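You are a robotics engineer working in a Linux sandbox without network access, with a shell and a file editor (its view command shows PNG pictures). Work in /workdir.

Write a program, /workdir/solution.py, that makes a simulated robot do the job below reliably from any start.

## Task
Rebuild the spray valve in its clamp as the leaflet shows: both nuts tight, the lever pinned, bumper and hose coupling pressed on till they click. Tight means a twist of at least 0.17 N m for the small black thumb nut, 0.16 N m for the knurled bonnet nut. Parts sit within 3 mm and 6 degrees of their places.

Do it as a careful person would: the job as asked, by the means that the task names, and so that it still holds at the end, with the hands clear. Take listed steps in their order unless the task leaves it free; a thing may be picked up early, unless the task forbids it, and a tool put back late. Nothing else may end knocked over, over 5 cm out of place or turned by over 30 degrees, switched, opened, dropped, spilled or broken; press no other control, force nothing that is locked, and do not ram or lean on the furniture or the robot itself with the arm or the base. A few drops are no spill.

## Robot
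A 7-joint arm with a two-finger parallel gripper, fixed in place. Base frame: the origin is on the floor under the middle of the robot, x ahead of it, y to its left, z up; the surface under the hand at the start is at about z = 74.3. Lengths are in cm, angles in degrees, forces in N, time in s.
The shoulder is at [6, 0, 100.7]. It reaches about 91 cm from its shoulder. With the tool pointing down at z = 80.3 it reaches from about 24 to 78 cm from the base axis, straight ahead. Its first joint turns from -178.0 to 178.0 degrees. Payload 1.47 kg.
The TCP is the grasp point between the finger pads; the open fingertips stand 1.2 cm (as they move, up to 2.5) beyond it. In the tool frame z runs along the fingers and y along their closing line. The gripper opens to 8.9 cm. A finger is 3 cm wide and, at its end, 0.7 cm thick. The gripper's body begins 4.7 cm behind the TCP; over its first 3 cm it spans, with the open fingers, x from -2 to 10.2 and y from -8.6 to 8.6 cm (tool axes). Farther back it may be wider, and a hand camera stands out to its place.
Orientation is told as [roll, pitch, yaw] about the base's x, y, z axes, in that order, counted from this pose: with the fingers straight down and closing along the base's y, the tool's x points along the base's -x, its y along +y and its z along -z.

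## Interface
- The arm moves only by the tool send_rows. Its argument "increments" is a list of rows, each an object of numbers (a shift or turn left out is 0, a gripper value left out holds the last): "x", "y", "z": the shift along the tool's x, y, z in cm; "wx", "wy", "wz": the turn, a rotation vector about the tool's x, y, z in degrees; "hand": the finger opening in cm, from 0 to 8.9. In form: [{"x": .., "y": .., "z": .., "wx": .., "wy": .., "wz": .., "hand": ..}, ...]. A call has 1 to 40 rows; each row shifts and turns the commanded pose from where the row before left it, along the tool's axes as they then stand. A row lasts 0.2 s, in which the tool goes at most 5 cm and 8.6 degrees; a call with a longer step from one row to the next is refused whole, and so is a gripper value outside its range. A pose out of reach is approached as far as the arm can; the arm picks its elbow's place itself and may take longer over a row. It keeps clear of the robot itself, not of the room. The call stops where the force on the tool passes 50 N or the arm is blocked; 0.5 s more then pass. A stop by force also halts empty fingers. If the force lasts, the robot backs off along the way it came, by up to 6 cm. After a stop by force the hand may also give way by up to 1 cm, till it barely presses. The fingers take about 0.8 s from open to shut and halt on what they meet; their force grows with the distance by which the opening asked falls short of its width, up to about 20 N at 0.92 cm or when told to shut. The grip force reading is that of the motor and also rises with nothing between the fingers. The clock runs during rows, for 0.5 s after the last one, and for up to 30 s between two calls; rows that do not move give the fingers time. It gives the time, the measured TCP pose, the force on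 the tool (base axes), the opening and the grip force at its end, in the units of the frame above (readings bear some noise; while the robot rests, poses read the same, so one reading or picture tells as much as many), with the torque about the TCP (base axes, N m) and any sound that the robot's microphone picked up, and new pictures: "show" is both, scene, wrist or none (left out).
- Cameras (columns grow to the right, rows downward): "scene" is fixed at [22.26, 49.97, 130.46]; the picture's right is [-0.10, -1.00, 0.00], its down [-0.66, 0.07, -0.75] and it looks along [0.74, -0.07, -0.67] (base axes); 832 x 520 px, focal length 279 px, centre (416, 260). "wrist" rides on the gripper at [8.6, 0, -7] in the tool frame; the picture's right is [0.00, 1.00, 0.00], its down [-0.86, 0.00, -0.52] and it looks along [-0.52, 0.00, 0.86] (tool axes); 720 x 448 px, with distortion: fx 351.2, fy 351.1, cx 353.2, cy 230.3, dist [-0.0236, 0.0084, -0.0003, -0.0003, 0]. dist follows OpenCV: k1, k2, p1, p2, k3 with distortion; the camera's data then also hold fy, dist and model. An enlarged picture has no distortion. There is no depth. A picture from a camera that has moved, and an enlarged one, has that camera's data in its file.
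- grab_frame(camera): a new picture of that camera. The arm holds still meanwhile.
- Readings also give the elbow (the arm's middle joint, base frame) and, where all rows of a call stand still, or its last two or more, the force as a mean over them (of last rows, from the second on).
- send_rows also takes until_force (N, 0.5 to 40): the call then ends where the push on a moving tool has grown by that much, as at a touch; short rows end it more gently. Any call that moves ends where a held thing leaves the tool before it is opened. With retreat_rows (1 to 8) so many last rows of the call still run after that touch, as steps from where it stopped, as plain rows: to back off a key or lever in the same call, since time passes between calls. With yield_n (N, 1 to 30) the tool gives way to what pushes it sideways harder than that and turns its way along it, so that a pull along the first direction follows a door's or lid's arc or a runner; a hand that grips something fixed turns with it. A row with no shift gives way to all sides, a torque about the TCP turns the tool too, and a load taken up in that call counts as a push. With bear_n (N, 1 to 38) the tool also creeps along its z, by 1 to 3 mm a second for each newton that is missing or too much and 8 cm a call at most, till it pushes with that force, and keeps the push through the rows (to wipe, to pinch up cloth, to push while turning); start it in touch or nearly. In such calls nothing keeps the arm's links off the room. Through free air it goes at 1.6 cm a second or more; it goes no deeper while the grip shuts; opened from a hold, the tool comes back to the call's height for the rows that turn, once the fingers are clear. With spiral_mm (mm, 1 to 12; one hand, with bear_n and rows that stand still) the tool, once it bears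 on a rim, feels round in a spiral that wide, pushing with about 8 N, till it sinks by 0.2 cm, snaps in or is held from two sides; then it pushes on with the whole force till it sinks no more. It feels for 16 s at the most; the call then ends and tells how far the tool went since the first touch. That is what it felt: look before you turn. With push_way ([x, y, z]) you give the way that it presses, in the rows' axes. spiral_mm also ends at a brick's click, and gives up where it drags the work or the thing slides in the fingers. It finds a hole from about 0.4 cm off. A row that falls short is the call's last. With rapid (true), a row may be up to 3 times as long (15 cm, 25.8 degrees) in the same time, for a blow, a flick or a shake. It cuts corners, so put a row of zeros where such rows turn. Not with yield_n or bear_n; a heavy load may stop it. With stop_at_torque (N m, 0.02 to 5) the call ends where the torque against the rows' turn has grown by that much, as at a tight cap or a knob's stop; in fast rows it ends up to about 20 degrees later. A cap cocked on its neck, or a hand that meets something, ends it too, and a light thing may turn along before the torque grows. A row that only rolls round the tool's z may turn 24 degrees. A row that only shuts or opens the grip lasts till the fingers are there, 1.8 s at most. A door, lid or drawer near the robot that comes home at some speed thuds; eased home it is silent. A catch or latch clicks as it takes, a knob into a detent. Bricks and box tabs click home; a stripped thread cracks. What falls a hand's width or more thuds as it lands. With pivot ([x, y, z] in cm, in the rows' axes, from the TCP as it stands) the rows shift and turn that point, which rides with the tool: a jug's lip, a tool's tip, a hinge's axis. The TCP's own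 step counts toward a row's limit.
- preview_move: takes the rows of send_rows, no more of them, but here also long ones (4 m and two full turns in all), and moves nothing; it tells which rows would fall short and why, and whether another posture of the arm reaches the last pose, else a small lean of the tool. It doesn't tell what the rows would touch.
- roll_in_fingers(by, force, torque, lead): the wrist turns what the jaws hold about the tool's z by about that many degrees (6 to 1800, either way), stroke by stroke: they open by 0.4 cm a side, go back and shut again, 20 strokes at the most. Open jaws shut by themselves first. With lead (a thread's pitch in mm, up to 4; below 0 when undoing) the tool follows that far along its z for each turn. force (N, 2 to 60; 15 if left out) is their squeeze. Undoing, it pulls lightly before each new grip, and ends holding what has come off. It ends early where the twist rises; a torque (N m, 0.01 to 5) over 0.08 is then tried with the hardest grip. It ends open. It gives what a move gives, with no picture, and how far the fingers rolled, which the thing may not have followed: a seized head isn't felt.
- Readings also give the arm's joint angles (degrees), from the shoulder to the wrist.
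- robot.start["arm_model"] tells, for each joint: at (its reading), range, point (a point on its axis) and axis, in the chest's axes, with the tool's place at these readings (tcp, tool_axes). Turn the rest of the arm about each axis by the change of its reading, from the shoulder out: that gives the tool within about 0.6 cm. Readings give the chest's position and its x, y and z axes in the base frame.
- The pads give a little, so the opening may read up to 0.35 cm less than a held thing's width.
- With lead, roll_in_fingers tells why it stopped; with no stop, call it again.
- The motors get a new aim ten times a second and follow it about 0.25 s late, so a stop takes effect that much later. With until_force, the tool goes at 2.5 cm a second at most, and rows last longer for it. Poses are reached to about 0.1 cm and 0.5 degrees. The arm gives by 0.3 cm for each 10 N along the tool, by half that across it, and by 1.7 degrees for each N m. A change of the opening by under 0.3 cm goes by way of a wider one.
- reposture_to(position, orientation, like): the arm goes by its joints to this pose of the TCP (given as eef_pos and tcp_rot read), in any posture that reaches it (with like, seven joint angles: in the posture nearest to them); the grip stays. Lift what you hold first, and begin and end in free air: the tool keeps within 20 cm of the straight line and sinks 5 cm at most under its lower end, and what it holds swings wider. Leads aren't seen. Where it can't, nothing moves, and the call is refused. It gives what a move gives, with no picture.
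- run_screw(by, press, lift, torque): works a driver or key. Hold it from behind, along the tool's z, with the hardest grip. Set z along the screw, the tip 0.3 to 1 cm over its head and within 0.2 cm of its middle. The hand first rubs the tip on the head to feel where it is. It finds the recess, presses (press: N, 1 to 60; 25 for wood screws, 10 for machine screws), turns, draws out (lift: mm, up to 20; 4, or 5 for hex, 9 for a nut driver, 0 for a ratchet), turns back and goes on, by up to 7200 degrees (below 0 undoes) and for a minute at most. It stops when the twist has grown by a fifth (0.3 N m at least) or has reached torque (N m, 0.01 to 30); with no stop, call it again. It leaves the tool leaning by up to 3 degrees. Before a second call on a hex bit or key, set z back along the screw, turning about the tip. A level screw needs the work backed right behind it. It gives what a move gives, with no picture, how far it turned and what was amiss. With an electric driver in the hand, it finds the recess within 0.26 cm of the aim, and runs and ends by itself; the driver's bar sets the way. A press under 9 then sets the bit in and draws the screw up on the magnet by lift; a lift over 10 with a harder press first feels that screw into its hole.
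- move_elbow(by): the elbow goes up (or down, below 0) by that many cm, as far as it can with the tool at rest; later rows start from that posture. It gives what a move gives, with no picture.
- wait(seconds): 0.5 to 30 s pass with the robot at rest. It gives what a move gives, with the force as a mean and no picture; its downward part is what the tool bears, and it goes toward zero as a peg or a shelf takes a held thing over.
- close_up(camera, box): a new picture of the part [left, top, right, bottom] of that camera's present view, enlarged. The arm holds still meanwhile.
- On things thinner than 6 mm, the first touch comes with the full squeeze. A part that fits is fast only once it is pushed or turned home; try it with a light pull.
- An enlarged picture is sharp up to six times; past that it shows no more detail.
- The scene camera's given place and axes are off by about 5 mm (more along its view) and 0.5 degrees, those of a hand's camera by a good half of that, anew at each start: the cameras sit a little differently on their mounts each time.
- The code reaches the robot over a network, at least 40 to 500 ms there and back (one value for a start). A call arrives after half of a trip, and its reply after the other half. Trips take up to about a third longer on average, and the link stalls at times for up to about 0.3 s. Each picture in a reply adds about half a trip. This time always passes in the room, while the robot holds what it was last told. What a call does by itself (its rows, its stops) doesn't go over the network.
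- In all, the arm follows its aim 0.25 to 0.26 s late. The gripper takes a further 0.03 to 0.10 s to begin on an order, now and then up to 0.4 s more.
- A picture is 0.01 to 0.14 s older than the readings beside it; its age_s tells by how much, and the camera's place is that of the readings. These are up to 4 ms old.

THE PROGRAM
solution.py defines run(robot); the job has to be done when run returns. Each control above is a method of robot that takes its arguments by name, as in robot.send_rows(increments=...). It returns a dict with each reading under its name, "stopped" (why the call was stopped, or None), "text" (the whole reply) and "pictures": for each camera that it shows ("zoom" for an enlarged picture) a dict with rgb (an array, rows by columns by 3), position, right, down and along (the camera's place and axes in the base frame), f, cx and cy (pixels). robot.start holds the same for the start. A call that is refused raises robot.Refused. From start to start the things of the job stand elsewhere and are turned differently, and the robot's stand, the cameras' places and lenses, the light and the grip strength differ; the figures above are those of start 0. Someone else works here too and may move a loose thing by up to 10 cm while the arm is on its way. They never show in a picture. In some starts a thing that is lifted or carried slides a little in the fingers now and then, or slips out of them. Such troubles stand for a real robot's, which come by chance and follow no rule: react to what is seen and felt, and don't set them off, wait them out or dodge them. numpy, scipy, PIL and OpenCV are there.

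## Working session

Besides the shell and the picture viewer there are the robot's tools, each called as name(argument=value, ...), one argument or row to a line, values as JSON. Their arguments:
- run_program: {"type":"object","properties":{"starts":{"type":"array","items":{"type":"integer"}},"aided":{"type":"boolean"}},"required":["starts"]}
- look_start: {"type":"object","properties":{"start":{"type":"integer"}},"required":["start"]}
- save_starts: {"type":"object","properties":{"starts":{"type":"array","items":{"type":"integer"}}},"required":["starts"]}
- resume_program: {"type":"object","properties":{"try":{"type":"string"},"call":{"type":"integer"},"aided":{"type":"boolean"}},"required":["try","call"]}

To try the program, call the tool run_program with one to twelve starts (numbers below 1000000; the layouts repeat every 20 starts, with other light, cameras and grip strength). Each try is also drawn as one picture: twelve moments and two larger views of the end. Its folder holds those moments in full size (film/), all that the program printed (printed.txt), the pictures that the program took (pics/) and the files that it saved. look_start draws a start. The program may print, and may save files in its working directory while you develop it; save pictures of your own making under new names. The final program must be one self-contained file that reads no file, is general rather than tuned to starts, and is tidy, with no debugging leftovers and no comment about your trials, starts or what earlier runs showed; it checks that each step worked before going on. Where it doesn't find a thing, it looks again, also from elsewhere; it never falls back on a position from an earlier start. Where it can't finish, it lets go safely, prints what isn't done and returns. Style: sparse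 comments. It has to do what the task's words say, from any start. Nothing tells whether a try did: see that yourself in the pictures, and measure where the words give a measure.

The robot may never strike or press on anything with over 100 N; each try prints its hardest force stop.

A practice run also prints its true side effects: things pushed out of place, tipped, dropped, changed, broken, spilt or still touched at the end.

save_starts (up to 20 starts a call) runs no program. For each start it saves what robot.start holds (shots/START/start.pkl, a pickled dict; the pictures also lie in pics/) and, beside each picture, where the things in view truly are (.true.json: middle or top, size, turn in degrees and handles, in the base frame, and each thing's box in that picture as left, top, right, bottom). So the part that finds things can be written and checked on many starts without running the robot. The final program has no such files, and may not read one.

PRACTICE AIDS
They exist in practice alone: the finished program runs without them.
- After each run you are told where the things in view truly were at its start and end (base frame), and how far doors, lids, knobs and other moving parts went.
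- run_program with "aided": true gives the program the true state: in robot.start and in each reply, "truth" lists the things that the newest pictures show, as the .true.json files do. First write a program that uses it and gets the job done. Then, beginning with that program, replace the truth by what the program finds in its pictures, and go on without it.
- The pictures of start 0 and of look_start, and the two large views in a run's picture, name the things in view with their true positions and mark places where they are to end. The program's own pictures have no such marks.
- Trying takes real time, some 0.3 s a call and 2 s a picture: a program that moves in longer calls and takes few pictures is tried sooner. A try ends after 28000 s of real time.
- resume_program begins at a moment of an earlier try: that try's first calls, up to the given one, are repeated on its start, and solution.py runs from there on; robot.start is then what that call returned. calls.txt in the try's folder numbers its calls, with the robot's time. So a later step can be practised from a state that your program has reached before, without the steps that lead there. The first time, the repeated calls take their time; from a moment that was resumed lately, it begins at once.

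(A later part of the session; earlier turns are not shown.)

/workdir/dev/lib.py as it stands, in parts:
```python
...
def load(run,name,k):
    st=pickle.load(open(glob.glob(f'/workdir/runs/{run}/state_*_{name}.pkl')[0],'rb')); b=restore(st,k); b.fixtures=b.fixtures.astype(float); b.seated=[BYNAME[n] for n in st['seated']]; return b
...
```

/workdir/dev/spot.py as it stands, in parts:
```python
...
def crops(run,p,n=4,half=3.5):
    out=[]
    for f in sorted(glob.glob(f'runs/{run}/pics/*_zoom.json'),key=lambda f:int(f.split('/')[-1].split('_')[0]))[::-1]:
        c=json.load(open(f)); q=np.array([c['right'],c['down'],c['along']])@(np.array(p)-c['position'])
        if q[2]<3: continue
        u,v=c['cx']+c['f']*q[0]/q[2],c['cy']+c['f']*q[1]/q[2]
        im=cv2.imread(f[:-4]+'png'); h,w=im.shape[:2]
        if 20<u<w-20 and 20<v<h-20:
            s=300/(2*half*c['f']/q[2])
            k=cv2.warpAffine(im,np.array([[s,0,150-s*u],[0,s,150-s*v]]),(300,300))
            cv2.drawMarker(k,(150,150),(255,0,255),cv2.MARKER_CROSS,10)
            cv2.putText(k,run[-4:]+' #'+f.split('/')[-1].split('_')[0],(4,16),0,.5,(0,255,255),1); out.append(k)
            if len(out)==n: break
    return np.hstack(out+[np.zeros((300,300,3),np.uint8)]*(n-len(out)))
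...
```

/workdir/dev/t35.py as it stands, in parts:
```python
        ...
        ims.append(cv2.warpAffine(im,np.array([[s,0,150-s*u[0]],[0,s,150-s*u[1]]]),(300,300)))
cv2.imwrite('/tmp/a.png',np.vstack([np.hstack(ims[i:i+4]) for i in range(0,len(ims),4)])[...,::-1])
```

run_program(
  starts=[63300,63301,63302,63303,63304,63305,63307,63308,63311,63312,63316,63318],
)

```text
start 63300: the program ran to its end; ended at 868 s after 379 calls; force stops 0; side effects: none; picture: runs/056_start63300/film.png
truly, at the start (base frame, cm): face gasket middle [33.4, 38.5, 74.5], turned -72.0 degrees; spray face middle [46.7, 44.0, 74.7], turned -87.0 degrees; valve spring middle [66.8, 29.4, 75.2], turned 121.0 degrees; valve stem middle [35.0, 12.5, 75.4], turned 58.0 degrees; grip sleeve middle [56.8, 11.6, 75.6], turned 45.0 degrees; squeeze lever middle [63.6, 19.6, 74.9], turned 173.0 degrees; pivot pin middle [47.4, 14.1, 76.1], turned -45.0 degrees; small black thumb nut middle [40.7, 13.7, 74.9], turned -33.0 degrees; rubber bumper middle [38.6, 53.3, 75.5], turned 161.0 degrees; knurled bonnet nut middle [39.0, 35.0, 75.0], turned 99.0 degrees; hose coupling middle [52.3, 5.7, 75.5], turned -135.0 degrees
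truly, at the end (base frame, cm): face gasket middle [42.0, 38.5, 81.5], turned 137.0 degrees; spray face middle [42.0, 38.4, 82.2], turned -127.0 degrees; valve stem middle [49.1, 31.4, 81.3], turned 61.0 degrees; grip sleeve middle [53.0, 27.4, 78.7], turned 44.0 degrees; squeeze lever middle [49.9, 30.5, 83.2], turned -45.0 degrees; pivot pin middle [45.8, 34.6, 83.3], turned -45.0 degrees; small black thumb nut middle [42.0, 38.5, 83.3], turned -98.0 degrees; rubber bumper middle [42.0, 38.5, 81.6], turned -127.0 degrees; knurled bonnet nut middle [49.1, 31.4, 81.0], turned -103.0 degrees; hose coupling middle [56.6, 23.9, 78.8], turned -132.0 degrees; spray valve leaflet middle [72.1, 44.5, 87.3], turned -40.0 degrees
The valve is rebuilt.

start 63301: the program ran to its end; ended at 919 s after 374 calls; force stops 0; side effects: none; picture: runs/056_start63301/film.png
truly, at the start (base frame, cm): face gasket middle [28.8, 44.3, 74.5], turned -53.0 degrees; spray face middle [39.4, 37.3, 74.7], turned 44.0 degrees; valve spring middle [32.2, 48.3, 75.2], turned 161.0 degrees; valve stem middle [46.8, 49.5, 75.7], turned 47.0 degrees; grip sleeve middle [49.7, 25.7, 75.6], turned 45.0 degrees; squeeze lever middle [59.2, 32.3, 74.9], turned 179.0 degrees; pivot pin middle [40.4, 28.3, 76.1], turned -45.0 degrees; small black thumb nut middle [28.2, 32.7, 74.9], turned 84.0 degrees; rubber bumper middle [33.8, 59.7, 75.5], turned 165.0 degrees; knurled bonnet nut middle [52.1, 43.7, 75.0], turned 12.0 degrees; hose coupling middle [45.2, 19.8, 75.5], turned -135.0 degrees
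truly, at the end (base frame, cm): spray face middle [35.0, 52.6, 82.2], turned 1.0 degrees; grip sleeve middle [46.0, 41.6, 78.7], turned -144.0 degrees; squeeze lever middle [42.8, 44.7, 83.2], turned -46.0 degrees; pivot pin middle [38.7, 48.7, 83.3], turned -45.0 degrees; small black thumb nut middle [34.9, 52.6, 83.3], turned -23.0 degrees; rubber bumper middle [34.9, 52.6, 81.6], turned 84.0 degrees; knurled bonnet nut middle [42.0, 45.5, 81.0], turned 108.0 degrees; hose coupling middle [49.5, 38.0, 78.8], turned 42.0 degrees; spray valve leaflet middle [59.3, 65.0, 87.3], turned -51.0 degrees
The valve is rebuilt.

start 63302: the program ran to its end; ended at 1177 s after 517 calls; force stops 0; side effects: none; picture: runs/056_start63302/film.png
truly, at the start (base frame, cm): face gasket middle [43.2, -5.5, 75.1], turned -82.0 degrees; spray face middle [46.5, -15.3, 74.7], turned 177.0 degrees; valve spring middle [52.0, -19.8, 75.2], turned -109.0 degrees; valve stem middle [50.3, -3.1, 75.7], turned 122.0 degrees; grip sleeve middle [48.4, -42.0, 75.6], turned 0.0 degrees; squeeze lever middle [60.5, -43.5, 74.9], turned -106.0 degrees; pivot pin middle [43.6, -33.5, 76.1], turned -90.0 degrees; small black thumb nut middle [51.3, -27.1, 74.9], turned 143.0 degrees; rubber bumper middle [57.4, -8.0, 75.5], turned 140.0 degrees; knurled bonnet nut middle [66.1, -20.4, 75.0], turned -89.0 degrees; hose coupling middle [40.9, -43.0, 75.5], turned 180.0 degrees
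truly, at the end (base frame, cm): face gasket middle [56.9, -12.5, 81.5], turned -36.0 degrees; spray face middle [56.9, -12.5, 82.2], turned 40.0 degrees; grip sleeve middle [56.9, -28.1, 78.7], turned -30.0 degrees; squeeze lever middle [56.8, -23.7, 83.2], turned -90.0 degrees; pivot pin middle [56.8, -17.9, 83.3], turned -90.0 degrees; small black thumb nut middle [56.9, -12.5, 83.3], turned 176.0 degrees; rubber bumper middle [56.9, -12.5, 81.6], turned 169.0 degrees; knurled bonnet nut middle [56.9, -22.5, 81.0], turned -16.0 degrees; hose coupling middle [56.9, -33.2, 78.8], turned 173.0 degrees; spray valve leaflet middle [84.8, -23.0, 87.3], turned -100.0 degrees
Trouble: the gasket slipped out.
Trouble: the gasket slipped out.
The valve is rebuilt.

start 63303: the program ran to its end; ended at 858 s after 375 calls; force stops 0; side effects: none; picture: runs/056_start63303/film.png
truly, at the start (base frame, cm): face gasket middle [56.0, 0.1, 74.5], turned -97.0 degrees; spray face middle [45.9, 1.8, 74.7], turned 1.0 degrees; valve stem middle [76.7, 1.2, 75.7], turned -25.0 degrees; grip sleeve middle [58.4, -32.0, 75.6], turned 0.0 degrees; squeeze lever middle [62.3, -19.8, 74.9], turned 50.0 degrees; pivot pin middle [53.6, -23.5, 76.1], turned -90.0 degrees; small black thumb nut middle [73.3, -20.5, 74.9], turned -100.0 degrees; rubber bumper middle [67.6, 9.7, 75.5], turned -143.0 degrees; knurled bonnet nut middle [76.5, -31.7, 75.0], turned -84.0 degrees; hose coupling middle [51.0, -32.9, 75.5], turned 180.0 degrees
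truly, at the end (base frame, cm): face gasket middle [67.0, -2.4, 81.5], turned 178.0 degrees; spray face middle [66.9, -2.4, 82.2], turned -51.0 degrees; grip sleeve middle [66.9, -18.1, 78.8], turned 0.0 degrees; squeeze lever middle [66.8, -13.7, 83.2], turned -91.0 degrees; pivot pin middle [66.8, -7.9, 83.3], turned -90.0 degrees; small black thumb nut middle [66.9, -2.5, 83.3], turned 163.0 degrees; rubber bumper middle [66.9, -2.5, 81.6], turned -161.0 degrees; knurled bonnet nut middle [66.9, -12.5, 81.0], turned 3.0 degrees; hose coupling middle [66.9, -23.1, 78.8], turned -179.0 degrees; spray valve leaflet middle [93.3, -12.5, 87.3], turned -98.0 degrees
The valve is rebuilt.

start 63304: the program ran to its end; ended at 1006 s after 377 calls; force stops 0; side effects: none; picture: runs/056_start63304/film.png
truly, at the start (base frame, cm): face gasket middle [45.2, 42.7, 74.5], turned -53.0 degrees; spray face middle [58.4, 19.1, 74.7], turned -39.0 degrees; valve spring middle [58.6, 45.3, 75.2], turned 82.0 degrees; valve stem middle [64.4, 22.2, 75.7], turned 6.0 degrees; grip sleeve middle [71.0, 11.6, 75.6], turned 45.0 degrees; squeeze lever middle [74.1, 18.7, 74.9], turned 103.0 degrees; pivot pin middle [61.6, 14.1, 76.1], turned -45.0 degrees; small black thumb nut middle [46.4, 34.2, 74.9], turned -13.0 degrees; rubber bumper middle [53.1, 30.3, 75.5], turned 17.0 degrees; knurled bonnet nut middle [44.4, 16.6, 74.7], turned 148.0 degrees; hose coupling middle [66.4, 5.7, 75.5], turned -135.0 degrees
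truly, at the end (base frame, cm): spray face middle [56.2, 38.5, 82.2], turned 44.0 degrees; valve stem middle [63.2, 31.4, 81.3], turned 74.0 degrees; grip sleeve middle [67.2, 27.4, 78.8], turned 45.0 degrees; squeeze lever middle [64.0, 30.5, 83.2], turned -45.0 degrees; pivot pin middle [59.9, 34.6, 83.3], turned -45.0 degrees; small black thumb nut middle [56.1, 38.5, 83.3], turned -130.0 degrees; rubber bumper middle [56.1, 38.5, 81.6], turned 104.0 degrees; knurled bonnet nut middle [63.2, 31.4, 81.0], turned -106.0 degrees; hose coupling middle [70.7, 23.9, 78.8], turned 45.0 degrees; spray valve leaflet middle [85.2, 49.3, 87.3], turned -47.0 degrees
The valve is rebuilt.

start 63305: the program ran to its end; ended at 1139 s after 425 calls; force stops 0; side effects: none; picture: runs/056_start63305/film.png
truly, at the start (base frame, cm): face gasket middle [28.2, 42.9, 74.5], turned -19.0 degrees; spray face middle [32.8, 60.7, 74.7], turned 150.0 degrees; valve spring middle [47.3, 50.0, 75.2], turned -61.0 degrees; valve stem middle [35.8, 36.5, 75.7], turned -25.0 degrees; grip sleeve middle [49.7, 18.6, 75.6], turned 45.0 degrees; squeeze lever middle [62.5, 29.4, 74.9], turned -8.0 degrees; pivot pin middle [40.4, 21.2, 76.1], turned -45.0 degrees; small black thumb nut middle [53.8, 23.7, 74.9], turned -50.0 degrees; rubber bumper middle [38.1, 52.6, 75.5], turned -124.0 degrees; knurled bonnet nut middle [33.0, 18.9, 75.0], turned -70.0 degrees; hose coupling middle [45.2, 12.7, 75.5], turned -135.0 degrees
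truly, at the end (base frame, cm): spray face middle [35.0, 45.6, 82.2], turned 96.0 degrees; valve stem middle [42.0, 38.4, 81.3], turned -91.0 degrees; grip sleeve middle [46.0, 34.5, 78.8], turned 45.0 degrees; squeeze lever middle [42.8, 37.6, 83.2], turned -45.0 degrees; pivot pin middle [38.7, 41.6, 83.3], turned -45.0 degrees; small black thumb nut middle [34.9, 45.5, 83.3], turned 11.0 degrees; rubber bumper middle [34.9, 45.5, 81.6], turned -19.0 degrees; knurled bonnet nut middle [42.0, 38.5, 81.0], turned 31.0 degrees; hose coupling middle [49.5, 30.9, 78.8], turned -135.0 degrees; spray valve leaflet middle [64.0, 56.0, 87.3], turned -50.0 degrees
Trouble: the thumb nut slipped out.
Trouble: the sleeve slipped out.
Trouble: the coupling slipped out.
The valve is rebuilt.

start 63307: the program ran to its end; ended at 1032 s after 439 calls; force stops 0; side effects: none; picture: runs/056_start63307/film.png
truly, at the start (base frame, cm): face gasket middle [35.6, 39.2, 75.3], turned -45.0 degrees; spray face middle [52.6, 21.4, 74.7], turned -50.0 degrees; valve spring middle [47.7, 16.8, 74.9], turned 54.0 degrees; valve stem middle [54.2, 7.7, 75.4], turned -164.0 degrees; grip sleeve middle [67.4, 15.1, 75.6], turned 45.0 degrees; squeeze lever middle [75.5, 11.5, 74.6], turned -141.0 degrees; pivot pin middle [58.1, 17.7, 76.1], turned -45.0 degrees; small black thumb nut middle [41.3, 34.1, 74.9], turned -124.0 degrees; rubber bumper middle [57.9, 50.1, 75.5], turned -129.0 degrees; knurled bonnet nut middle [53.1, 29.4, 75.0], turned 24.0 degrees; hose coupling middle [62.9, 9.2, 75.5], turned -135.0 degrees
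truly, at the end (base frame, cm): face gasket middle [52.7, 42.1, 81.5], turned 174.0 degrees; spray face middle [52.6, 41.9, 82.2], turned 168.0 degrees; valve stem middle [59.7, 34.9, 81.3], turned -55.0 degrees; grip sleeve middle [63.6, 31.0, 78.8], turned -135.0 degrees; squeeze lever middle [60.5, 34.1, 83.2], turned -45.0 degrees; pivot pin middle [56.3, 38.1, 83.3], turned -45.0 degrees; small black thumb nut middle [52.6, 42.0, 83.3], turned -152.0 degrees; rubber bumper middle [52.6, 42.0, 81.6], turned -6.0 degrees; knurled bonnet nut middle [59.7, 34.9, 81.0], turned -124.0 degrees; hose coupling middle [67.2, 27.4, 78.8], turned -135.0 degrees; spray valve leaflet middle [74.5, 53.9, 87.3], turned -45.0 degrees
Trouble: the sleeve slipped out.
Trouble: the coupling slipped out.
The valve is rebuilt.

start 63308: the program ran to its end; ended at 1014 s after 437 calls; force stops 0; side effects: none; picture: runs/056_start63308/film.png
truly, at the start (base frame, cm): face gasket middle [40.5, 39.9, 74.5], turned -18.0 degrees; spray face middle [66.1, 43.4, 74.7], turned -65.0 degrees; valve spring middle [28.1, 43.1, 74.9], turned -67.0 degrees; valve stem middle [56.9, 50.7, 75.7], turned 107.0 degrees; grip sleeve middle [67.4, 22.2, 75.6], turned 45.0 degrees; squeeze lever middle [55.4, 33.8, 74.9], turned -126.0 degrees; pivot pin middle [58.1, 24.8, 76.1], turned -45.0 degrees; small black thumb nut middle [49.1, 35.6, 74.9], turned 158.0 degrees; rubber bumper middle [43.0, 50.1, 75.5], turned 32.0 degrees; knurled bonnet nut middle [56.0, 16.3, 74.9], turned 58.0 degrees; hose coupling middle [62.9, 16.3, 75.5], turned -135.0 degrees
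truly, at the end (base frame, cm): spray face middle [52.5, 49.1, 82.2], turned -105.0 degrees; valve stem middle [59.7, 42.0, 81.3], turned -134.0 degrees; grip sleeve middle [63.6, 38.0, 78.8], turned 45.0 degrees; squeeze lever middle [60.5, 41.2, 83.2], turned -45.0 degrees; pivot pin middle [56.3, 45.2, 83.3], turned -45.0 degrees; small black thumb nut middle [52.6, 49.1, 83.3], turned -175.0 degrees; rubber bumper middle [52.6, 49.1, 81.6], turned 17.0 degrees; knurled bonnet nut middle [59.7, 42.0, 81.0], turned -103.0 degrees; hose coupling middle [67.2, 34.5, 78.8], turned 46.0 degrees; spray valve leaflet middle [76.5, 62.6, 87.3], turned -43.0 degrees
Trouble: the gasket is no longer where it was.
Trouble: the lever is no longer where it was.
The valve is rebuilt.

start 63311: the program ran to its end; ended at 984 s after 388 calls; force stops 0; side effects: none; picture: runs/056_start63311/film.png
truly, at the start (base frame, cm): face gasket middle [25.2, 35.2, 75.3], turned -49.0 degrees; spray face middle [23.3, 27.3, 74.6], turned 144.0 degrees; valve spring middle [47.4, 7.5, 75.2], turned -171.0 degrees; valve stem middle [40.4, 7.8, 75.4], turned 156.0 degrees; grip sleeve middle [56.8, 11.6, 75.6], turned 45.0 degrees; squeeze lever middle [68.3, 16.3, 74.9], turned -71.0 degrees; small black thumb nut middle [35.3, 35.4, 74.9], turned 174.0 degrees; rubber bumper middle [32.3, 42.0, 75.5], turned -127.0 degrees; knurled bonnet nut middle [49.3, 27.5, 75.0], turned -127.0 degrees; hose coupling middle [52.3, 5.7, 75.5], turned -135.0 degrees; rinse jet middle [10.9, 71.7, 75.0], turned -45.0 degrees
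truly, at the end (base frame, cm): spray face middle [42.1, 38.4, 82.2], turned 86.0 degrees; valve stem middle [49.1, 31.4, 81.3], turned 142.0 degrees; grip sleeve middle [53.0, 27.4, 78.8], turned 44.0 degrees; squeeze lever middle [49.9, 30.5, 83.2], turned -46.0 degrees; pivot pin middle [45.7, 34.6, 83.3], turned -45.0 degrees; small black thumb nut middle [42.0, 38.5, 83.3], turned -27.0 degrees; rubber bumper middle [42.0, 38.5, 81.6], turned -112.0 degrees; knurled bonnet nut middle [49.1, 31.4, 81.0], turned -21.0 degrees; hose coupling middle [56.6, 23.9, 78.8], turned -161.0 degrees; spray valve leaflet middle [65.2, 49.5, 87.3], turned -46.0 degrees
The valve is rebuilt.

start 63312: the program ran to its end; ended at 940 s after 378 calls; force stops 0; side effects: none; picture: runs/056_start63312/film.png
truly, at the start (base frame, cm): face gasket middle [43.7, 42.5, 74.5], turned -35.0 degrees; spray face middle [49.9, 22.2, 74.7], turned -137.0 degrees; valve spring middle [52.9, 15.1, 74.9], turned -103.0 degrees; valve stem middle [50.2, 45.8, 75.7], turned 133.0 degrees; grip sleeve middle [67.4, 22.2, 75.6], turned 45.0 degrees; squeeze lever middle [66.3, 38.2, 74.9], turned 61.0 degrees; pivot pin middle [58.1, 24.8, 76.1], turned -45.0 degrees; small black thumb nut middle [26.4, 41.1, 74.6], turned 1.0 degrees; rubber bumper middle [54.6, 61.5, 75.5], turned 25.0 degrees; knurled bonnet nut middle [34.3, 32.7, 74.7], turned 166.0 degrees; hose coupling middle [62.9, 16.3, 75.5], turned -135.0 degrees
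truly, at the end (base frame, cm): spray face middle [52.6, 49.1, 82.2], turned -48.0 degrees; valve stem middle [59.7, 42.0, 81.3], turned 111.0 degrees; grip sleeve middle [63.7, 38.0, 78.8], turned 45.0 degrees; squeeze lever middle [60.5, 41.1, 83.2], turned -45.0 degrees; pivot pin middle [56.3, 45.2, 83.3], turned -45.0 degrees; small black thumb nut middle [52.6, 49.1, 83.3], turned 55.0 degrees; rubber bumper middle [52.6, 49.1, 81.6], turned 88.0 degrees; knurled bonnet nut middle [59.7, 42.0, 81.0], turned -119.0 degrees; hose coupling middle [67.2, 34.5, 78.8], turned 42.0 degrees; spray valve leaflet middle [82.7, 57.4, 87.3], turned -40.0 degrees
The valve is rebuilt.

start 63316: the program ran to its end; ended at 975 s after 435 calls; force stops 0; side effects: none; picture: runs/056_start63316/film.png
truly, at the start (base frame, cm): face gasket middle [50.7, -2.4, 74.5], turned -106.0 degrees; spray face middle [63.7, -27.3, 74.7], turned 127.0 degrees; valve spring middle [54.9, -32.9, 75.2], turned -28.0 degrees; valve stem middle [65.9, -0.6, 75.7], turned -162.0 degrees; grip sleeve middle [48.4, -42.0, 75.6], turned 0.0 degrees; squeeze lever middle [59.4, -40.1, 74.9], turned 157.0 degrees; pivot pin middle [43.6, -33.5, 76.1], turned -90.0 degrees; small black thumb nut middle [33.2, -6.1, 74.6], turned 72.0 degrees; rubber bumper middle [66.8, -17.8, 75.5], turned 179.0 degrees; knurled bonnet nut middle [48.6, -20.6, 75.0], turned -159.0 degrees; hose coupling middle [41.0, -42.9, 75.5], turned 180.0 degrees
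truly, at the end (base frame, cm): face gasket middle [57.0, -12.5, 81.5], turned 113.0 degrees; spray face middle [56.9, -12.4, 82.2], turned 94.0 degrees; grip sleeve middle [56.9, -28.1, 78.8], turned 0.0 degrees; squeeze lever middle [57.0, -23.6, 83.2], turned -90.0 degrees; pivot pin middle [56.8, -17.9, 83.3], turned -89.0 degrees; small black thumb nut middle [56.9, -12.5, 83.3], turned -26.0 degrees; rubber bumper middle [56.9, -12.5, 81.6], turned -102.0 degrees; knurled bonnet nut middle [56.9, -22.5, 81.0], turned 76.0 degrees; hose coupling middle [56.9, -33.1, 78.8], turned -2.0 degrees; spray valve leaflet middle [84.9, -24.5, 87.3], turned -92.0 degrees
Trouble: the spray face slipped out.
Trouble: the spring is no longer where it was.
The valve is rebuilt.

start 63318: the program ran to its end; ended at 1063 s after 406 calls; force stops 0; side effects: none; picture: runs/056_start63318/film.png
truly, at the start (base frame, cm): face gasket middle [55.3, 6.8, 74.5], turned -104.0 degrees; spray face middle [40.9, -2.2, 74.7], turned -26.0 degrees; valve spring middle [68.7, -3.2, 75.2], turned 81.0 degrees; valve stem middle [65.2, 3.4, 75.7], turned -176.0 degrees; grip sleeve middle [53.4, -27.0, 75.6], turned 0.0 degrees; squeeze lever middle [66.4, -27.4, 74.9], turned 139.0 degrees; pivot pin middle [48.6, -18.5, 76.1], turned -90.0 degrees; small black thumb nut middle [54.0, -5.0, 74.9], turned -137.0 degrees; rubber bumper middle [39.2, 14.9, 75.4], turned 69.0 degrees; knurled bonnet nut middle [39.5, -15.6, 74.7], turned -174.0 degrees; hose coupling middle [45.9, -28.0, 75.5], turned 180.0 degrees
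truly, at the end (base frame, cm): face gasket middle [61.9, 2.5, 81.5], turned 76.0 degrees; spray face middle [61.9, 2.5, 82.2], turned -85.0 degrees; grip sleeve middle [61.9, -13.1, 78.8], turned 1.0 degrees; squeeze lever middle [61.9, -8.7, 83.2], turned -90.0 degrees; pivot pin middle [61.8, -2.9, 83.3], turned -90.0 degrees; small black thumb nut middle [61.9, 2.5, 83.3], turned 142.0 degrees; rubber bumper middle [61.9, 2.5, 81.6], turned 140.0 degrees; knurled bonnet nut middle [61.9, -7.5, 81.0], turned -73.0 degrees; spray valve leaflet middle [86.7, -7.2, 87.3], turned -93.0 degrees
Trouble: the thumb nut is no longer where it was.
Trouble: the spring slipped out.
The valve is rebuilt.
```

```bash
cd /workdir; cat dev/spot.py; python3 dev/spot.py 056_start63318 "(61.9,-18.15,78.65)" 056_start63302 "(56.9,-31.5,78.65)" 056_start63311 "(55.6,24.9,78.65)" 056_start63301 "(48.5,39.0,78.65)"; python3 - <<'EOF'
import json,glob,os,numpy as np,cv2
B={63300:(49.1,31.4),63301:(42,45.5),63302:(56.9,-22.5),63303:(66.9,-12.5),63304:(63.2,31.4),63305:(42,38.5),63307:(59.7,34.9),63308:(59.7,42),63311:(49.1,31.4),63312:(59.7,42),63316:(56.9,-22.5),63318:(61.9,-7.5)}
T=[]
for k,b in B.items():
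    ps=sorted(glob.glob(f'runs/056_start{k}/pics/*_zoom.json'), key=lambda p:int(os.path.basename(p).split('_')[0]))
    c=[p for p in ps if np.hypot(*(np.array(json.load(open(p))['position'][:2])-b))<0.7 and json.load(open(p))['f']>1900]
    im=cv2.imread(c[-1][:-5]+'.png'); h,w=im.shape[:2]; im=cv2.resize(im[h//2-150:h//2+150,w//2-150:w//2+150],(200,200)); cv2.putText(im,str(k),(2,14),0,.5,(0,255,255),1); T.append(im)
cv2.imwrite('/tmp/a.png',np.vstack([np.hstack(T[:6]),np.hstack(T[6:])]))
EOF
```

```text
import glob,json,sys,cv2,numpy as np
def crops(run,p,n=4,half=3.5):
    out=[]
    for f in sorted(glob.glob(f'runs/{run}/pics/*_zoom.json'),key=lambda f:int(f.split('/')[-1].split('_')[0]))[::-1]:
        c=json.load(open(f)); q=np.array([c['right'],c['down'],c['along']])@(np.array(p)-c['position'])
        if q[2]<3: continue
        u,v=c['cx']+c['f']*q[0]/q[2],c['cy']+c['f']*q[1]/q[2]
        im=cv2.imread(f[:-4]+'png'); h,w=im.shape[:2]
        if 20<u<w-20 and 20<v<h-20:
            s=300/(2*half*c['f']/q[2])
            k=cv2.warpAffine(im,np.array([[s,0,150-s*u],[0,s,150-s*v]]),(300,300))
            cv2.drawMarker(k,(150,150),(255,0,255),cv2.MARKER_CROSS,10)
            cv2.putText(k,run[-4:]+' #'+f.split('/')[-1].split('_')[0],(4,16),0,.5,(0,255,255),1); out.append(k)
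            if len(out)==n: break
    return np.hstack(out+[np.zeros((300,300,3),np.uint8)]*(n-len(out)))
if __name__=='__main__':
    a=sys.argv[1:]
    cv2.imwrite('/tmp/spot.png',np.vstack([crops(a[i],eval(a[i+1])) for i in range(0,len(a),2)]))
```

View /tmp/spot.png

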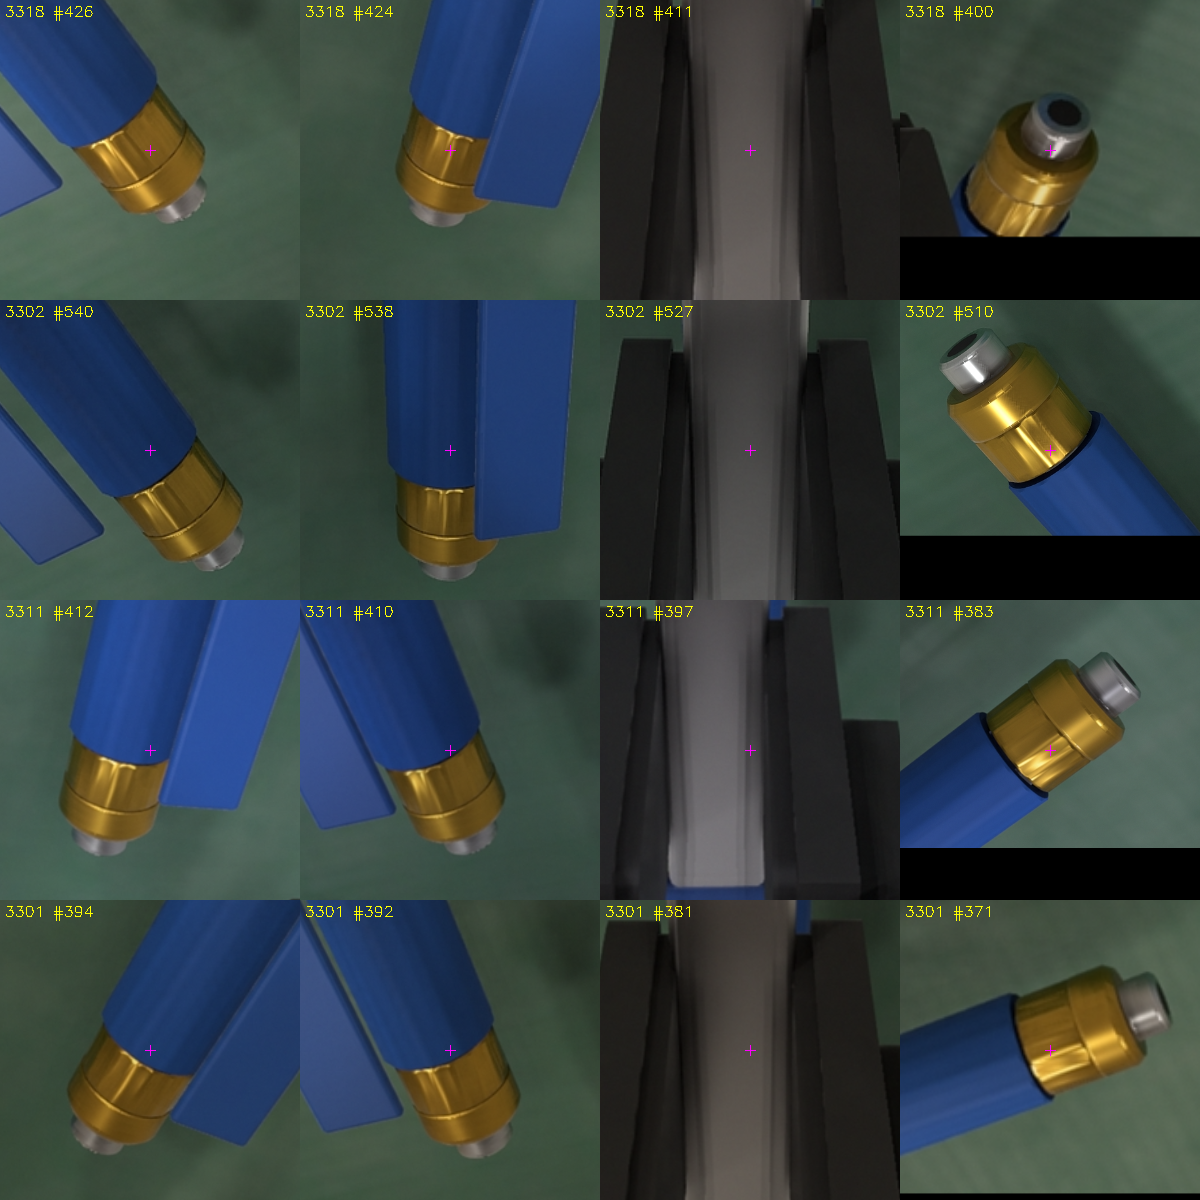

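View /tmp/a.png

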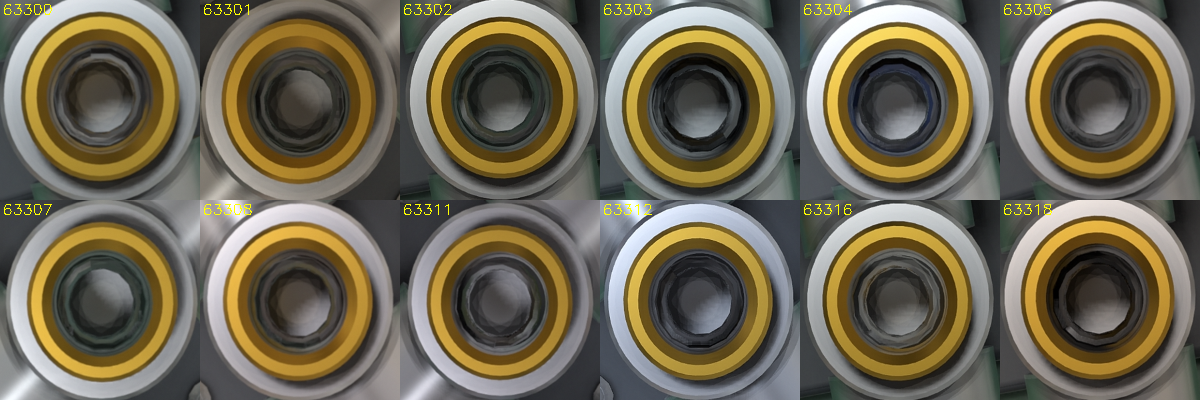

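run_program(
  starts=[74106,74109,74110,74113,74114,74115,74117,74119,74123,74128,74131,74132],
)

```text
start 74106: the program ran to its end; ended at 956 s after 387 calls; force stops 0; side effects: none; picture: runs/057_start74106/film.png
truly, at the start (base frame, cm): face gasket middle [46.7, -8.4, 74.5], turned -73.0 degrees; spray face middle [67.8, -19.6, 74.7], turned 119.0 degrees; valve spring middle [55.6, 3.3, 74.9], turned 146.0 degrees; valve stem middle [32.6, -39.2, 75.4], turned 161.0 degrees; grip sleeve middle [48.4, -42.0, 75.6], turned 0.0 degrees; squeeze lever middle [51.7, -27.6, 74.9], turned 67.0 degrees; pivot pin middle [43.6, -33.5, 76.1], turned -90.0 degrees; small black thumb nut middle [34.5, -9.3, 74.6], turned -19.0 degrees; rubber bumper middle [61.8, -1.8, 75.5], turned 18.0 degrees; knurled bonnet nut middle [52.4, -58.5, 74.7], turned 127.0 degrees; hose coupling middle [41.0, -42.9, 75.5], turned 180.0 degrees
truly, at the end (base frame, cm): spray face middle [56.9, -12.5, 82.2], turned 26.0 degrees; grip sleeve middle [56.9, -28.1, 78.8], turned 0.0 degrees; squeeze lever middle [56.9, -23.7, 83.2], turned -90.0 degrees; pivot pin middle [56.8, -17.9, 83.3], turned -90.0 degrees; small black thumb nut middle [56.9, -12.5, 83.3], turned -105.0 degrees; rubber bumper middle [56.9, -12.5, 81.6], turned -176.0 degrees; knurled bonnet nut middle [56.9, -22.5, 81.0], turned 46.0 degrees; hose coupling middle [56.9, -33.1, 78.8], turned 165.0 degrees; spray valve leaflet middle [85.1, -25.6, 87.3], turned -96.0 degrees
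The valve is rebuilt.

start 74109: the program ran to its end; ended at 1313 s after 504 calls; force stops 0; side effects: none; picture: runs/057_start74109/film.png
truly, at the start (base frame, cm): face gasket middle [46.5, 33.2, 75.0], turned -51.0 degrees; spray face middle [41.5, 16.7, 74.4], turned 102.0 degrees; valve spring middle [55.7, 33.2, 75.2], turned 165.0 degrees; valve stem middle [67.0, 39.5, 75.7], turned -15.0 degrees; grip sleeve middle [74.5, 8.0, 75.6], turned 45.0 degrees; squeeze lever middle [85.3, 9.1, 74.6], turned 100.0 degrees; pivot pin middle [65.1, 10.6, 76.1], turned -45.0 degrees; small black thumb nut middle [58.0, 28.2, 74.9], turned 120.0 degrees; rubber bumper middle [69.4, 16.9, 75.5], turned -52.0 degrees; knurled bonnet nut middle [51.2, 40.8, 75.0], turned 33.0 degrees; hose coupling middle [69.9, 2.1, 75.5], turned -135.0 degrees
truly, at the end (base frame, cm): face gasket middle [59.7, 34.9, 81.5], turned 38.0 degrees; spray face middle [59.7, 35.0, 82.2], turned 68.0 degrees; valve stem middle [66.8, 27.9, 81.3], turned -55.0 degrees; grip sleeve middle [70.7, 23.9, 78.8], turned 45.0 degrees; squeeze lever middle [67.5, 27.0, 83.2], turned -45.0 degrees; pivot pin middle [63.4, 31.0, 83.3], turned -45.0 degrees; small black thumb nut middle [59.7, 34.9, 83.3], turned -171.0 degrees; rubber bumper middle [59.7, 34.9, 81.6], turned -177.0 degrees; knurled bonnet nut middle [66.8, 27.9, 81.0], turned 10.0 degrees; hose coupling middle [74.3, 20.3, 78.8], turned 45.0 degrees; spray valve leaflet middle [86.0, 44.9, 87.3], turned -42.0 degrees
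Trouble: the lever could not be taken in a useful grip.
The valve is rebuilt.

start 74110: the program ran to its end; ended at 934 s after 381 calls; force stops 0; side effects: none; picture: runs/057_start74110/film.png
truly, at the start (base frame, cm): face gasket middle [42.2, -13.4, 74.5], turned -95.0 degrees; spray face middle [50.8, -29.6, 74.7], turned -85.0 degrees; valve spring middle [34.9, -48.3, 74.9], turned 36.0 degrees; valve stem middle [54.3, -40.7, 75.7], turned -67.0 degrees; grip sleeve middle [48.4, -47.0, 75.6], turned 0.0 degrees; squeeze lever middle [48.3, -16.5, 74.9], turned 88.0 degrees; pivot pin middle [43.6, -38.5, 76.1], turned -90.0 degrees; small black thumb nut middle [37.1, -6.2, 74.9], turned -167.0 degrees; rubber bumper middle [65.1, -8.7, 75.5], turned 102.0 degrees; knurled bonnet nut middle [68.0, -17.8, 75.0], turned 109.0 degrees; hose coupling middle [41.0, -47.9, 75.5], turned 180.0 degrees
truly, at the end (base frame, cm): face gasket middle [57.0, -17.5, 81.5], turned -40.0 degrees; spray face middle [57.0, -17.5, 82.2], turned 7.0 degrees; grip sleeve middle [56.9, -33.1, 78.7], turned 3.0 degrees; squeeze lever middle [56.8, -28.7, 83.2], turned -91.0 degrees; pivot pin middle [56.8, -22.9, 83.3], turned -90.0 degrees; small black thumb nut middle [56.9, -17.5, 83.3], turned -121.0 degrees; rubber bumper middle [56.9, -17.5, 81.6], turned -50.0 degrees; knurled bonnet nut middle [56.9, -27.5, 81.0], turned -63.0 degrees; spray valve leaflet middle [84.1, -25.0, 87.3], turned -90.0 degrees
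The valve is rebuilt.

start 74113: the program ran to its end; ended at 1062 s after 464 calls; force stops 0; side effects: none; picture: runs/057_start74113/film.png
truly, at the start (base frame, cm): face gasket middle [54.9, -12.2, 74.5], turned -75.0 degrees; spray face middle [54.3, -41.9, 74.7], turned -180.0 degrees; valve spring middle [65.4, -53.5, 75.2], turned 174.0 degrees; valve stem middle [69.2, -36.9, 75.7], turned 109.0 degrees; grip sleeve middle [53.4, -52.0, 75.6], turned 0.0 degrees; squeeze lever middle [54.6, -23.8, 74.9], turned 79.0 degrees; pivot pin middle [48.6, -43.5, 76.1], turned -90.0 degrees; small black thumb nut middle [73.4, -20.6, 74.9], turned 71.0 degrees; rubber bumper middle [40.3, -22.9, 75.4], turned -58.0 degrees; knurled bonnet nut middle [38.5, -32.5, 74.7], turned 8.0 degrees; hose coupling middle [46.0, -52.9, 75.5], turned 180.0 degrees
truly, at the end (base frame, cm): face gasket middle [62.0, -22.5, 81.5], turned 157.0 degrees; spray face middle [61.9, -22.4, 82.2], turned -98.0 degrees; grip sleeve middle [61.9, -38.1, 78.8], turned 0.0 degrees; squeeze lever middle [61.8, -33.7, 83.2], turned -91.0 degrees; pivot pin middle [61.8, -27.9, 83.3], turned -90.0 degrees; small black thumb nut middle [61.9, -22.5, 83.3], turned -18.0 degrees; rubber bumper middle [61.9, -22.5, 81.6], turned 62.0 degrees; knurled bonnet nut middle [61.9, -32.5, 81.0], turned -74.0 degrees; hose coupling middle [61.9, -43.1, 78.8], turned 0.0 degrees; spray valve leaflet middle [87.9, -32.6, 87.3], turned -94.0 degrees
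The valve is rebuilt.

start 74114: the program ran to its end; ended at 1062 s after 385 calls; force stops 0; side effects: none; picture: runs/057_start74114/film.png
truly, at the start (base frame, cm): face gasket middle [46.4, 29.7, 74.5], turned -31.0 degrees; spray face middle [55.5, 29.3, 74.7], turned 52.0 degrees; valve spring middle [47.5, 21.3, 75.2], turned -173.0 degrees; valve stem middle [48.6, 41.8, 75.7], turned 67.0 degrees; grip sleeve middle [71.0, 11.6, 75.6], turned 45.0 degrees; squeeze lever middle [75.8, 33.5, 74.9], turned -39.0 degrees; pivot pin middle [61.6, 14.1, 76.1], turned -45.0 degrees; small black thumb nut middle [54.0, 13.1, 74.9], turned -60.0 degrees; rubber bumper middle [34.9, 28.1, 75.4], turned -90.0 degrees; knurled bonnet nut middle [60.2, 43.1, 75.0], turned -16.0 degrees; hose coupling middle [66.4, 5.7, 75.5], turned -135.0 degrees
truly, at the end (base frame, cm): spray face middle [56.2, 38.5, 82.2], turned -70.0 degrees; valve stem middle [63.2, 31.4, 81.3], turned -53.0 degrees; grip sleeve middle [67.2, 27.4, 78.8], turned 45.0 degrees; squeeze lever middle [64.0, 30.5, 83.2], turned -46.0 degrees; pivot pin middle [59.9, 34.6, 83.3], turned -45.0 degrees; small black thumb nut middle [56.1, 38.5, 83.3], turned -178.0 degrees; rubber bumper middle [56.1, 38.5, 81.6], turned -27.0 degrees; knurled bonnet nut middle [63.2, 31.4, 81.0], turned 38.0 degrees; hose coupling middle [70.7, 23.9, 78.8], turned 47.0 degrees; spray valve leaflet middle [82.5, 51.6, 87.3], turned -54.0 degrees
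The valve is rebuilt.

start 74115: the program ran to its end; ended at 855 s after 367 calls; force stops 0; side effects: none; picture: runs/057_start74115/film.png
truly, at the start (base frame, cm): face gasket middle [37.1, 40.3, 75.2], turned -43.0 degrees; spray face middle [65.5, 36.4, 74.7], turned 38.0 degrees; valve spring middle [44.8, 48.7, 75.2], turned 149.0 degrees; valve stem middle [42.5, 43.6, 75.7], turned -139.0 degrees; grip sleeve middle [67.4, 15.1, 75.6], turned 45.0 degrees; squeeze lever middle [66.5, 1.5, 74.6], turned -109.0 degrees; pivot pin middle [58.1, 17.7, 76.1], turned -45.0 degrees; small black thumb nut middle [51.2, 26.3, 74.9], turned 135.0 degrees; rubber bumper middle [47.0, 35.9, 75.5], turned -118.0 degrees; knurled bonnet nut middle [43.7, 18.8, 74.7], turned 90.0 degrees; hose coupling middle [62.9, 9.2, 75.5], turned -135.0 degrees
truly, at the end (base frame, cm): face gasket middle [52.6, 42.0, 81.5], turned 64.0 degrees; spray face middle [52.6, 42.0, 82.2], turned -5.0 degrees; valve stem middle [59.7, 35.0, 81.3], turned 73.0 degrees; grip sleeve middle [63.7, 31.0, 78.7], turned -140.0 degrees; squeeze lever middle [60.5, 34.0, 83.2], turned -46.0 degrees; pivot pin middle [56.3, 38.1, 83.3], turned -45.0 degrees; small black thumb nut middle [52.6, 42.0, 83.3], turned 117.0 degrees; rubber bumper middle [52.6, 42.0, 81.6], turned -141.0 degrees; knurled bonnet nut middle [59.7, 34.9, 81.0], turned -155.0 degrees; hose coupling middle [67.2, 27.4, 78.8], turned -137.0 degrees; spray valve leaflet middle [78.6, 56.0, 87.3], turned -52.0 degrees
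The valve is rebuilt.

start 74117: the program ran to its end; ended at 927 s after 409 calls; force stops 0; side effects: none; picture: runs/057_start74117/film.png
truly, at the start (base frame, cm): face gasket middle [35.6, 39.2, 75.3], turned -45.0 degrees; spray face middle [30.0, 33.4, 74.4], turned -7.0 degrees; valve spring middle [44.7, 48.3, 75.2], turned -114.0 degrees; valve stem middle [67.8, 42.0, 75.7], turned -50.0 degrees; grip sleeve middle [67.4, 15.1, 75.6], turned 45.0 degrees; squeeze lever middle [53.7, 24.7, 74.9], turned -109.0 degrees; pivot pin middle [58.1, 17.7, 76.1], turned -45.0 degrees; small black thumb nut middle [47.9, 43.6, 74.9], turned -53.0 degrees; rubber bumper middle [44.5, 37.2, 75.5], turned -124.0 degrees; knurled bonnet nut middle [60.1, 13.6, 75.0], turned -76.0 degrees; hose coupling middle [62.9, 9.2, 75.5], turned -135.0 degrees
truly, at the end (base frame, cm): face gasket middle [52.6, 41.9, 81.5], turned 174.0 degrees; spray face middle [52.6, 42.0, 82.2], turned -72.0 degrees; valve stem middle [59.6, 34.9, 81.3], turned -89.0 degrees; grip sleeve middle [63.6, 31.0, 78.7], turned 46.0 degrees; squeeze lever middle [60.5, 34.1, 83.2], turned -45.0 degrees; pivot pin middle [56.4, 38.1, 83.3], turned -45.0 degrees; small black thumb nut middle [52.6, 42.0, 83.3], turned 122.0 degrees; rubber bumper middle [52.6, 42.0, 81.6], turned -133.0 degrees; knurled bonnet nut middle [59.7, 34.9, 81.0], turned 150.0 degrees; hose coupling middle [67.2, 27.4, 78.8], turned -137.0 degrees; spray valve leaflet middle [77.1, 57.1, 87.3], turned -45.0 degrees
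The valve is rebuilt.

start 74119: the program ran to its end; ended at 840 s after 368 calls; force stops 0; side effects: none; picture: runs/057_start74119/film.png
truly, at the start (base frame, cm): face gasket middle [41.2, -12.8, 75.3], turned -87.0 degrees; spray face middle [63.4, -28.6, 74.7], turned 27.0 degrees; valve spring middle [36.1, -47.1, 74.9], turned -76.0 degrees; valve stem middle [55.1, -40.2, 75.7], turned -120.0 degrees; grip sleeve middle [48.4, -52.0, 75.6], turned 0.0 degrees; squeeze lever middle [35.8, -33.6, 74.7], turned -120.0 degrees; pivot pin middle [43.6, -43.5, 76.1], turned -90.0 degrees; small black thumb nut middle [44.8, -36.6, 74.9], turned 109.0 degrees; rubber bumper middle [36.1, -22.0, 75.5], turned 164.0 degrees; knurled bonnet nut middle [50.6, -27.9, 75.0], turned 162.0 degrees; hose coupling middle [41.0, -52.9, 75.5], turned 180.0 degrees; spray valve leaflet middle [82.1, -33.1, 87.3], turned -89.0 degrees
truly, at the end (base frame, cm): spray face middle [57.0, -22.5, 82.2], turned -14.0 degrees; grip sleeve middle [56.9, -38.1, 78.8], turned 1.0 degrees; squeeze lever middle [56.9, -33.7, 83.2], turned -90.0 degrees; pivot pin middle [56.8, -27.9, 83.3], turned -90.0 degrees; small black thumb nut middle [56.9, -22.5, 83.3], turned 39.0 degrees; rubber bumper middle [56.9, -22.5, 81.6], turned -76.0 degrees; knurled bonnet nut middle [56.9, -32.5, 81.0], turned 179.0 degrees; spray valve leaflet middle [82.1, -33.1, 87.3], turned -89.0 degrees
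The valve is rebuilt.

start 74123: the program ran to its end; ended at 968 s after 373 calls; force stops 0; side effects: none; picture: runs/057_start74123/film.png
truly, at the start (base frame, cm): face gasket middle [56.0, 0.1, 74.5], turned -97.0 degrees; spray face middle [45.9, 1.8, 74.7], turned 1.0 degrees; valve spring middle [73.8, -2.9, 75.2], turned -151.0 degrees; valve stem middle [76.7, 1.2, 75.7], turned -25.0 degrees; grip sleeve middle [58.4, -32.0, 75.6], turned 0.0 degrees; squeeze lever middle [62.3, -19.8, 74.9], turned 50.0 degrees; pivot pin middle [53.6, -23.5, 76.1], turned -90.0 degrees; small black thumb nut middle [73.3, -20.5, 74.9], turned -100.0 degrees; rubber bumper middle [67.6, 9.7, 75.5], turned -143.0 degrees; knurled bonnet nut middle [76.5, -31.7, 75.0], turned -84.0 degrees; hose coupling middle [51.0, -32.9, 75.5], turned 180.0 degrees
truly, at the end (base frame, cm): face gasket middle [66.9, -2.4, 81.5], turned 88.0 degrees; spray face middle [66.9, -2.4, 82.2], turned -52.0 degrees; grip sleeve middle [66.9, -18.1, 78.8], turned 0.0 degrees; squeeze lever middle [66.9, -13.6, 83.2], turned -90.0 degrees; pivot pin middle [66.8, -7.9, 83.3], turned -90.0 degrees; small black thumb nut middle [66.9, -2.5, 83.3], turned 163.0 degrees; rubber bumper middle [66.9, -2.5, 81.6], turned -23.0 degrees; knurled bonnet nut middle [66.9, -12.5, 81.0], turned 1.0 degrees; hose coupling middle [66.9, -23.1, 78.8], turned 174.0 degrees; spray valve leaflet middle [93.3, -12.5, 87.3], turned -98.0 degrees
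The valve is rebuilt.

start 74128: the program ran to its end; ended at 954 s after 398 calls; force stops 0; side effects: none; picture: runs/057_start74128/film.png
truly, at the start (base frame, cm): face gasket middle [40.5, 39.9, 74.5], turned -18.0 degrees; spray face middle [66.1, 43.4, 74.7], turned -65.0 degrees; valve spring middle [28.1, 43.1, 74.9], turned -67.0 degrees; valve stem middle [56.9, 50.7, 75.7], turned 107.0 degrees; grip sleeve middle [67.4, 22.2, 75.6], turned 45.0 degrees; squeeze lever middle [55.4, 33.8, 74.9], turned -126.0 degrees; pivot pin middle [58.1, 24.8, 76.1], turned -45.0 degrees; small black thumb nut middle [49.1, 35.6, 74.9], turned 158.0 degrees; rubber bumper middle [43.0, 50.1, 75.5], turned 32.0 degrees; knurled bonnet nut middle [56.0, 16.3, 74.9], turned 58.0 degrees; hose coupling middle [62.9, 16.3, 75.5], turned -135.0 degrees
truly, at the end (base frame, cm): face gasket middle [52.6, 49.1, 81.5], turned -19.0 degrees; spray face middle [52.7, 49.1, 82.2], turned -103.0 degrees; valve stem middle [59.7, 42.0, 81.3], turned -94.0 degrees; grip sleeve middle [63.6, 38.0, 78.8], turned 45.0 degrees; squeeze lever middle [60.5, 41.1, 83.2], turned -46.0 degrees; pivot pin middle [56.3, 45.2, 83.3], turned -45.0 degrees; small black thumb nut middle [52.6, 49.1, 83.3], turned 156.0 degrees; rubber bumper middle [52.6, 49.1, 81.6], turned 2.0 degrees; knurled bonnet nut middle [59.7, 42.0, 81.0], turned -59.0 degrees; hose coupling middle [67.2, 34.5, 78.8], turned 41.0 degrees; spray valve leaflet middle [76.5, 62.6, 87.3], turned -43.0 degrees
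The valve is rebuilt.

start 74131: the program ran to its end; ended at 920 s after 409 calls; force stops 0; side effects: none; picture: runs/057_start74131/film.png
truly, at the start (base frame, cm): face gasket middle [25.2, 35.2, 75.3], turned -49.0 degrees; spray face middle [23.3, 27.3, 74.6], turned 144.0 degrees; valve spring middle [47.4, 7.5, 75.2], turned -171.0 degrees; valve stem middle [40.4, 7.8, 75.4], turned 156.0 degrees; grip sleeve middle [56.8, 11.6, 75.6], turned 45.0 degrees; squeeze lever middle [68.3, 16.3, 74.9], turned -71.0 degrees; pivot pin middle [47.4, 14.1, 76.1], turned -45.0 degrees; small black thumb nut middle [35.3, 35.4, 74.9], turned 174.0 degrees; rubber bumper middle [32.3, 42.0, 75.5], turned -127.0 degrees; knurled bonnet nut middle [49.3, 27.5, 75.0], turned -127.0 degrees; hose coupling middle [52.3, 5.7, 75.5], turned -135.0 degrees
truly, at the end (base frame, cm): spray face middle [41.9, 38.5, 82.2], turned 77.0 degrees; valve stem middle [49.1, 31.4, 81.3], turned 138.0 degrees; grip sleeve middle [53.0, 27.4, 78.8], turned -134.0 degrees; squeeze lever middle [49.9, 30.6, 83.2], turned -45.0 degrees; pivot pin middle [45.7, 34.6, 83.3], turned -45.0 degrees; small black thumb nut middle [42.0, 38.5, 83.3], turned -35.0 degrees; rubber bumper middle [42.0, 38.5, 81.6], turned 83.0 degrees; knurled bonnet nut middle [49.1, 31.4, 81.0], turned -28.0 degrees; hose coupling middle [56.6, 23.9, 78.8], turned 87.0 degrees; spray valve leaflet middle [65.2, 49.5, 87.3], turned -46.0 degrees
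The valve is rebuilt.

start 74132: the program ran to its end; ended at 1044 s after 426 calls; force stops 0; side effects: none; picture: runs/057_start74132/film.png
truly, at the start (base frame, cm): face gasket middle [43.7, 42.5, 74.5], turned -35.0 degrees; spray face middle [49.9, 22.2, 74.7], turned -137.0 degrees; valve spring middle [52.9, 15.1, 74.9], turned -103.0 degrees; valve stem middle [50.2, 45.8, 75.7], turned 133.0 degrees; grip sleeve middle [67.4, 22.2, 75.6], turned 45.0 degrees; squeeze lever middle [66.3, 38.2, 74.9], turned 61.0 degrees; pivot pin middle [58.1, 24.8, 76.1], turned -45.0 degrees; small black thumb nut middle [26.4, 41.1, 74.6], turned 1.0 degrees; rubber bumper middle [54.6, 61.5, 75.5], turned 25.0 degrees; knurled bonnet nut middle [34.3, 32.7, 74.7], turned 166.0 degrees; hose coupling middle [62.9, 16.3, 75.5], turned -135.0 degrees
truly, at the end (base frame, cm): spray face middle [52.6, 49.1, 82.2], turned -55.0 degrees; valve stem middle [59.7, 42.0, 81.3], turned 110.0 degrees; grip sleeve middle [63.6, 38.0, 78.8], turned 45.0 degrees; squeeze lever middle [60.5, 41.1, 83.2], turned -46.0 degrees; pivot pin middle [56.3, 45.2, 83.3], turned -45.0 degrees; small black thumb nut middle [52.6, 49.1, 83.3], turned 38.0 degrees; rubber bumper middle [52.6, 49.1, 81.6], turned 85.0 degrees; knurled bonnet nut middle [59.7, 42.0, 81.0], turned -94.0 degrees; hose coupling middle [67.2, 34.5, 78.8], turned 46.0 degrees; spray valve leaflet middle [82.7, 57.4, 87.3], turned -40.0 degrees
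The valve is rebuilt.
```

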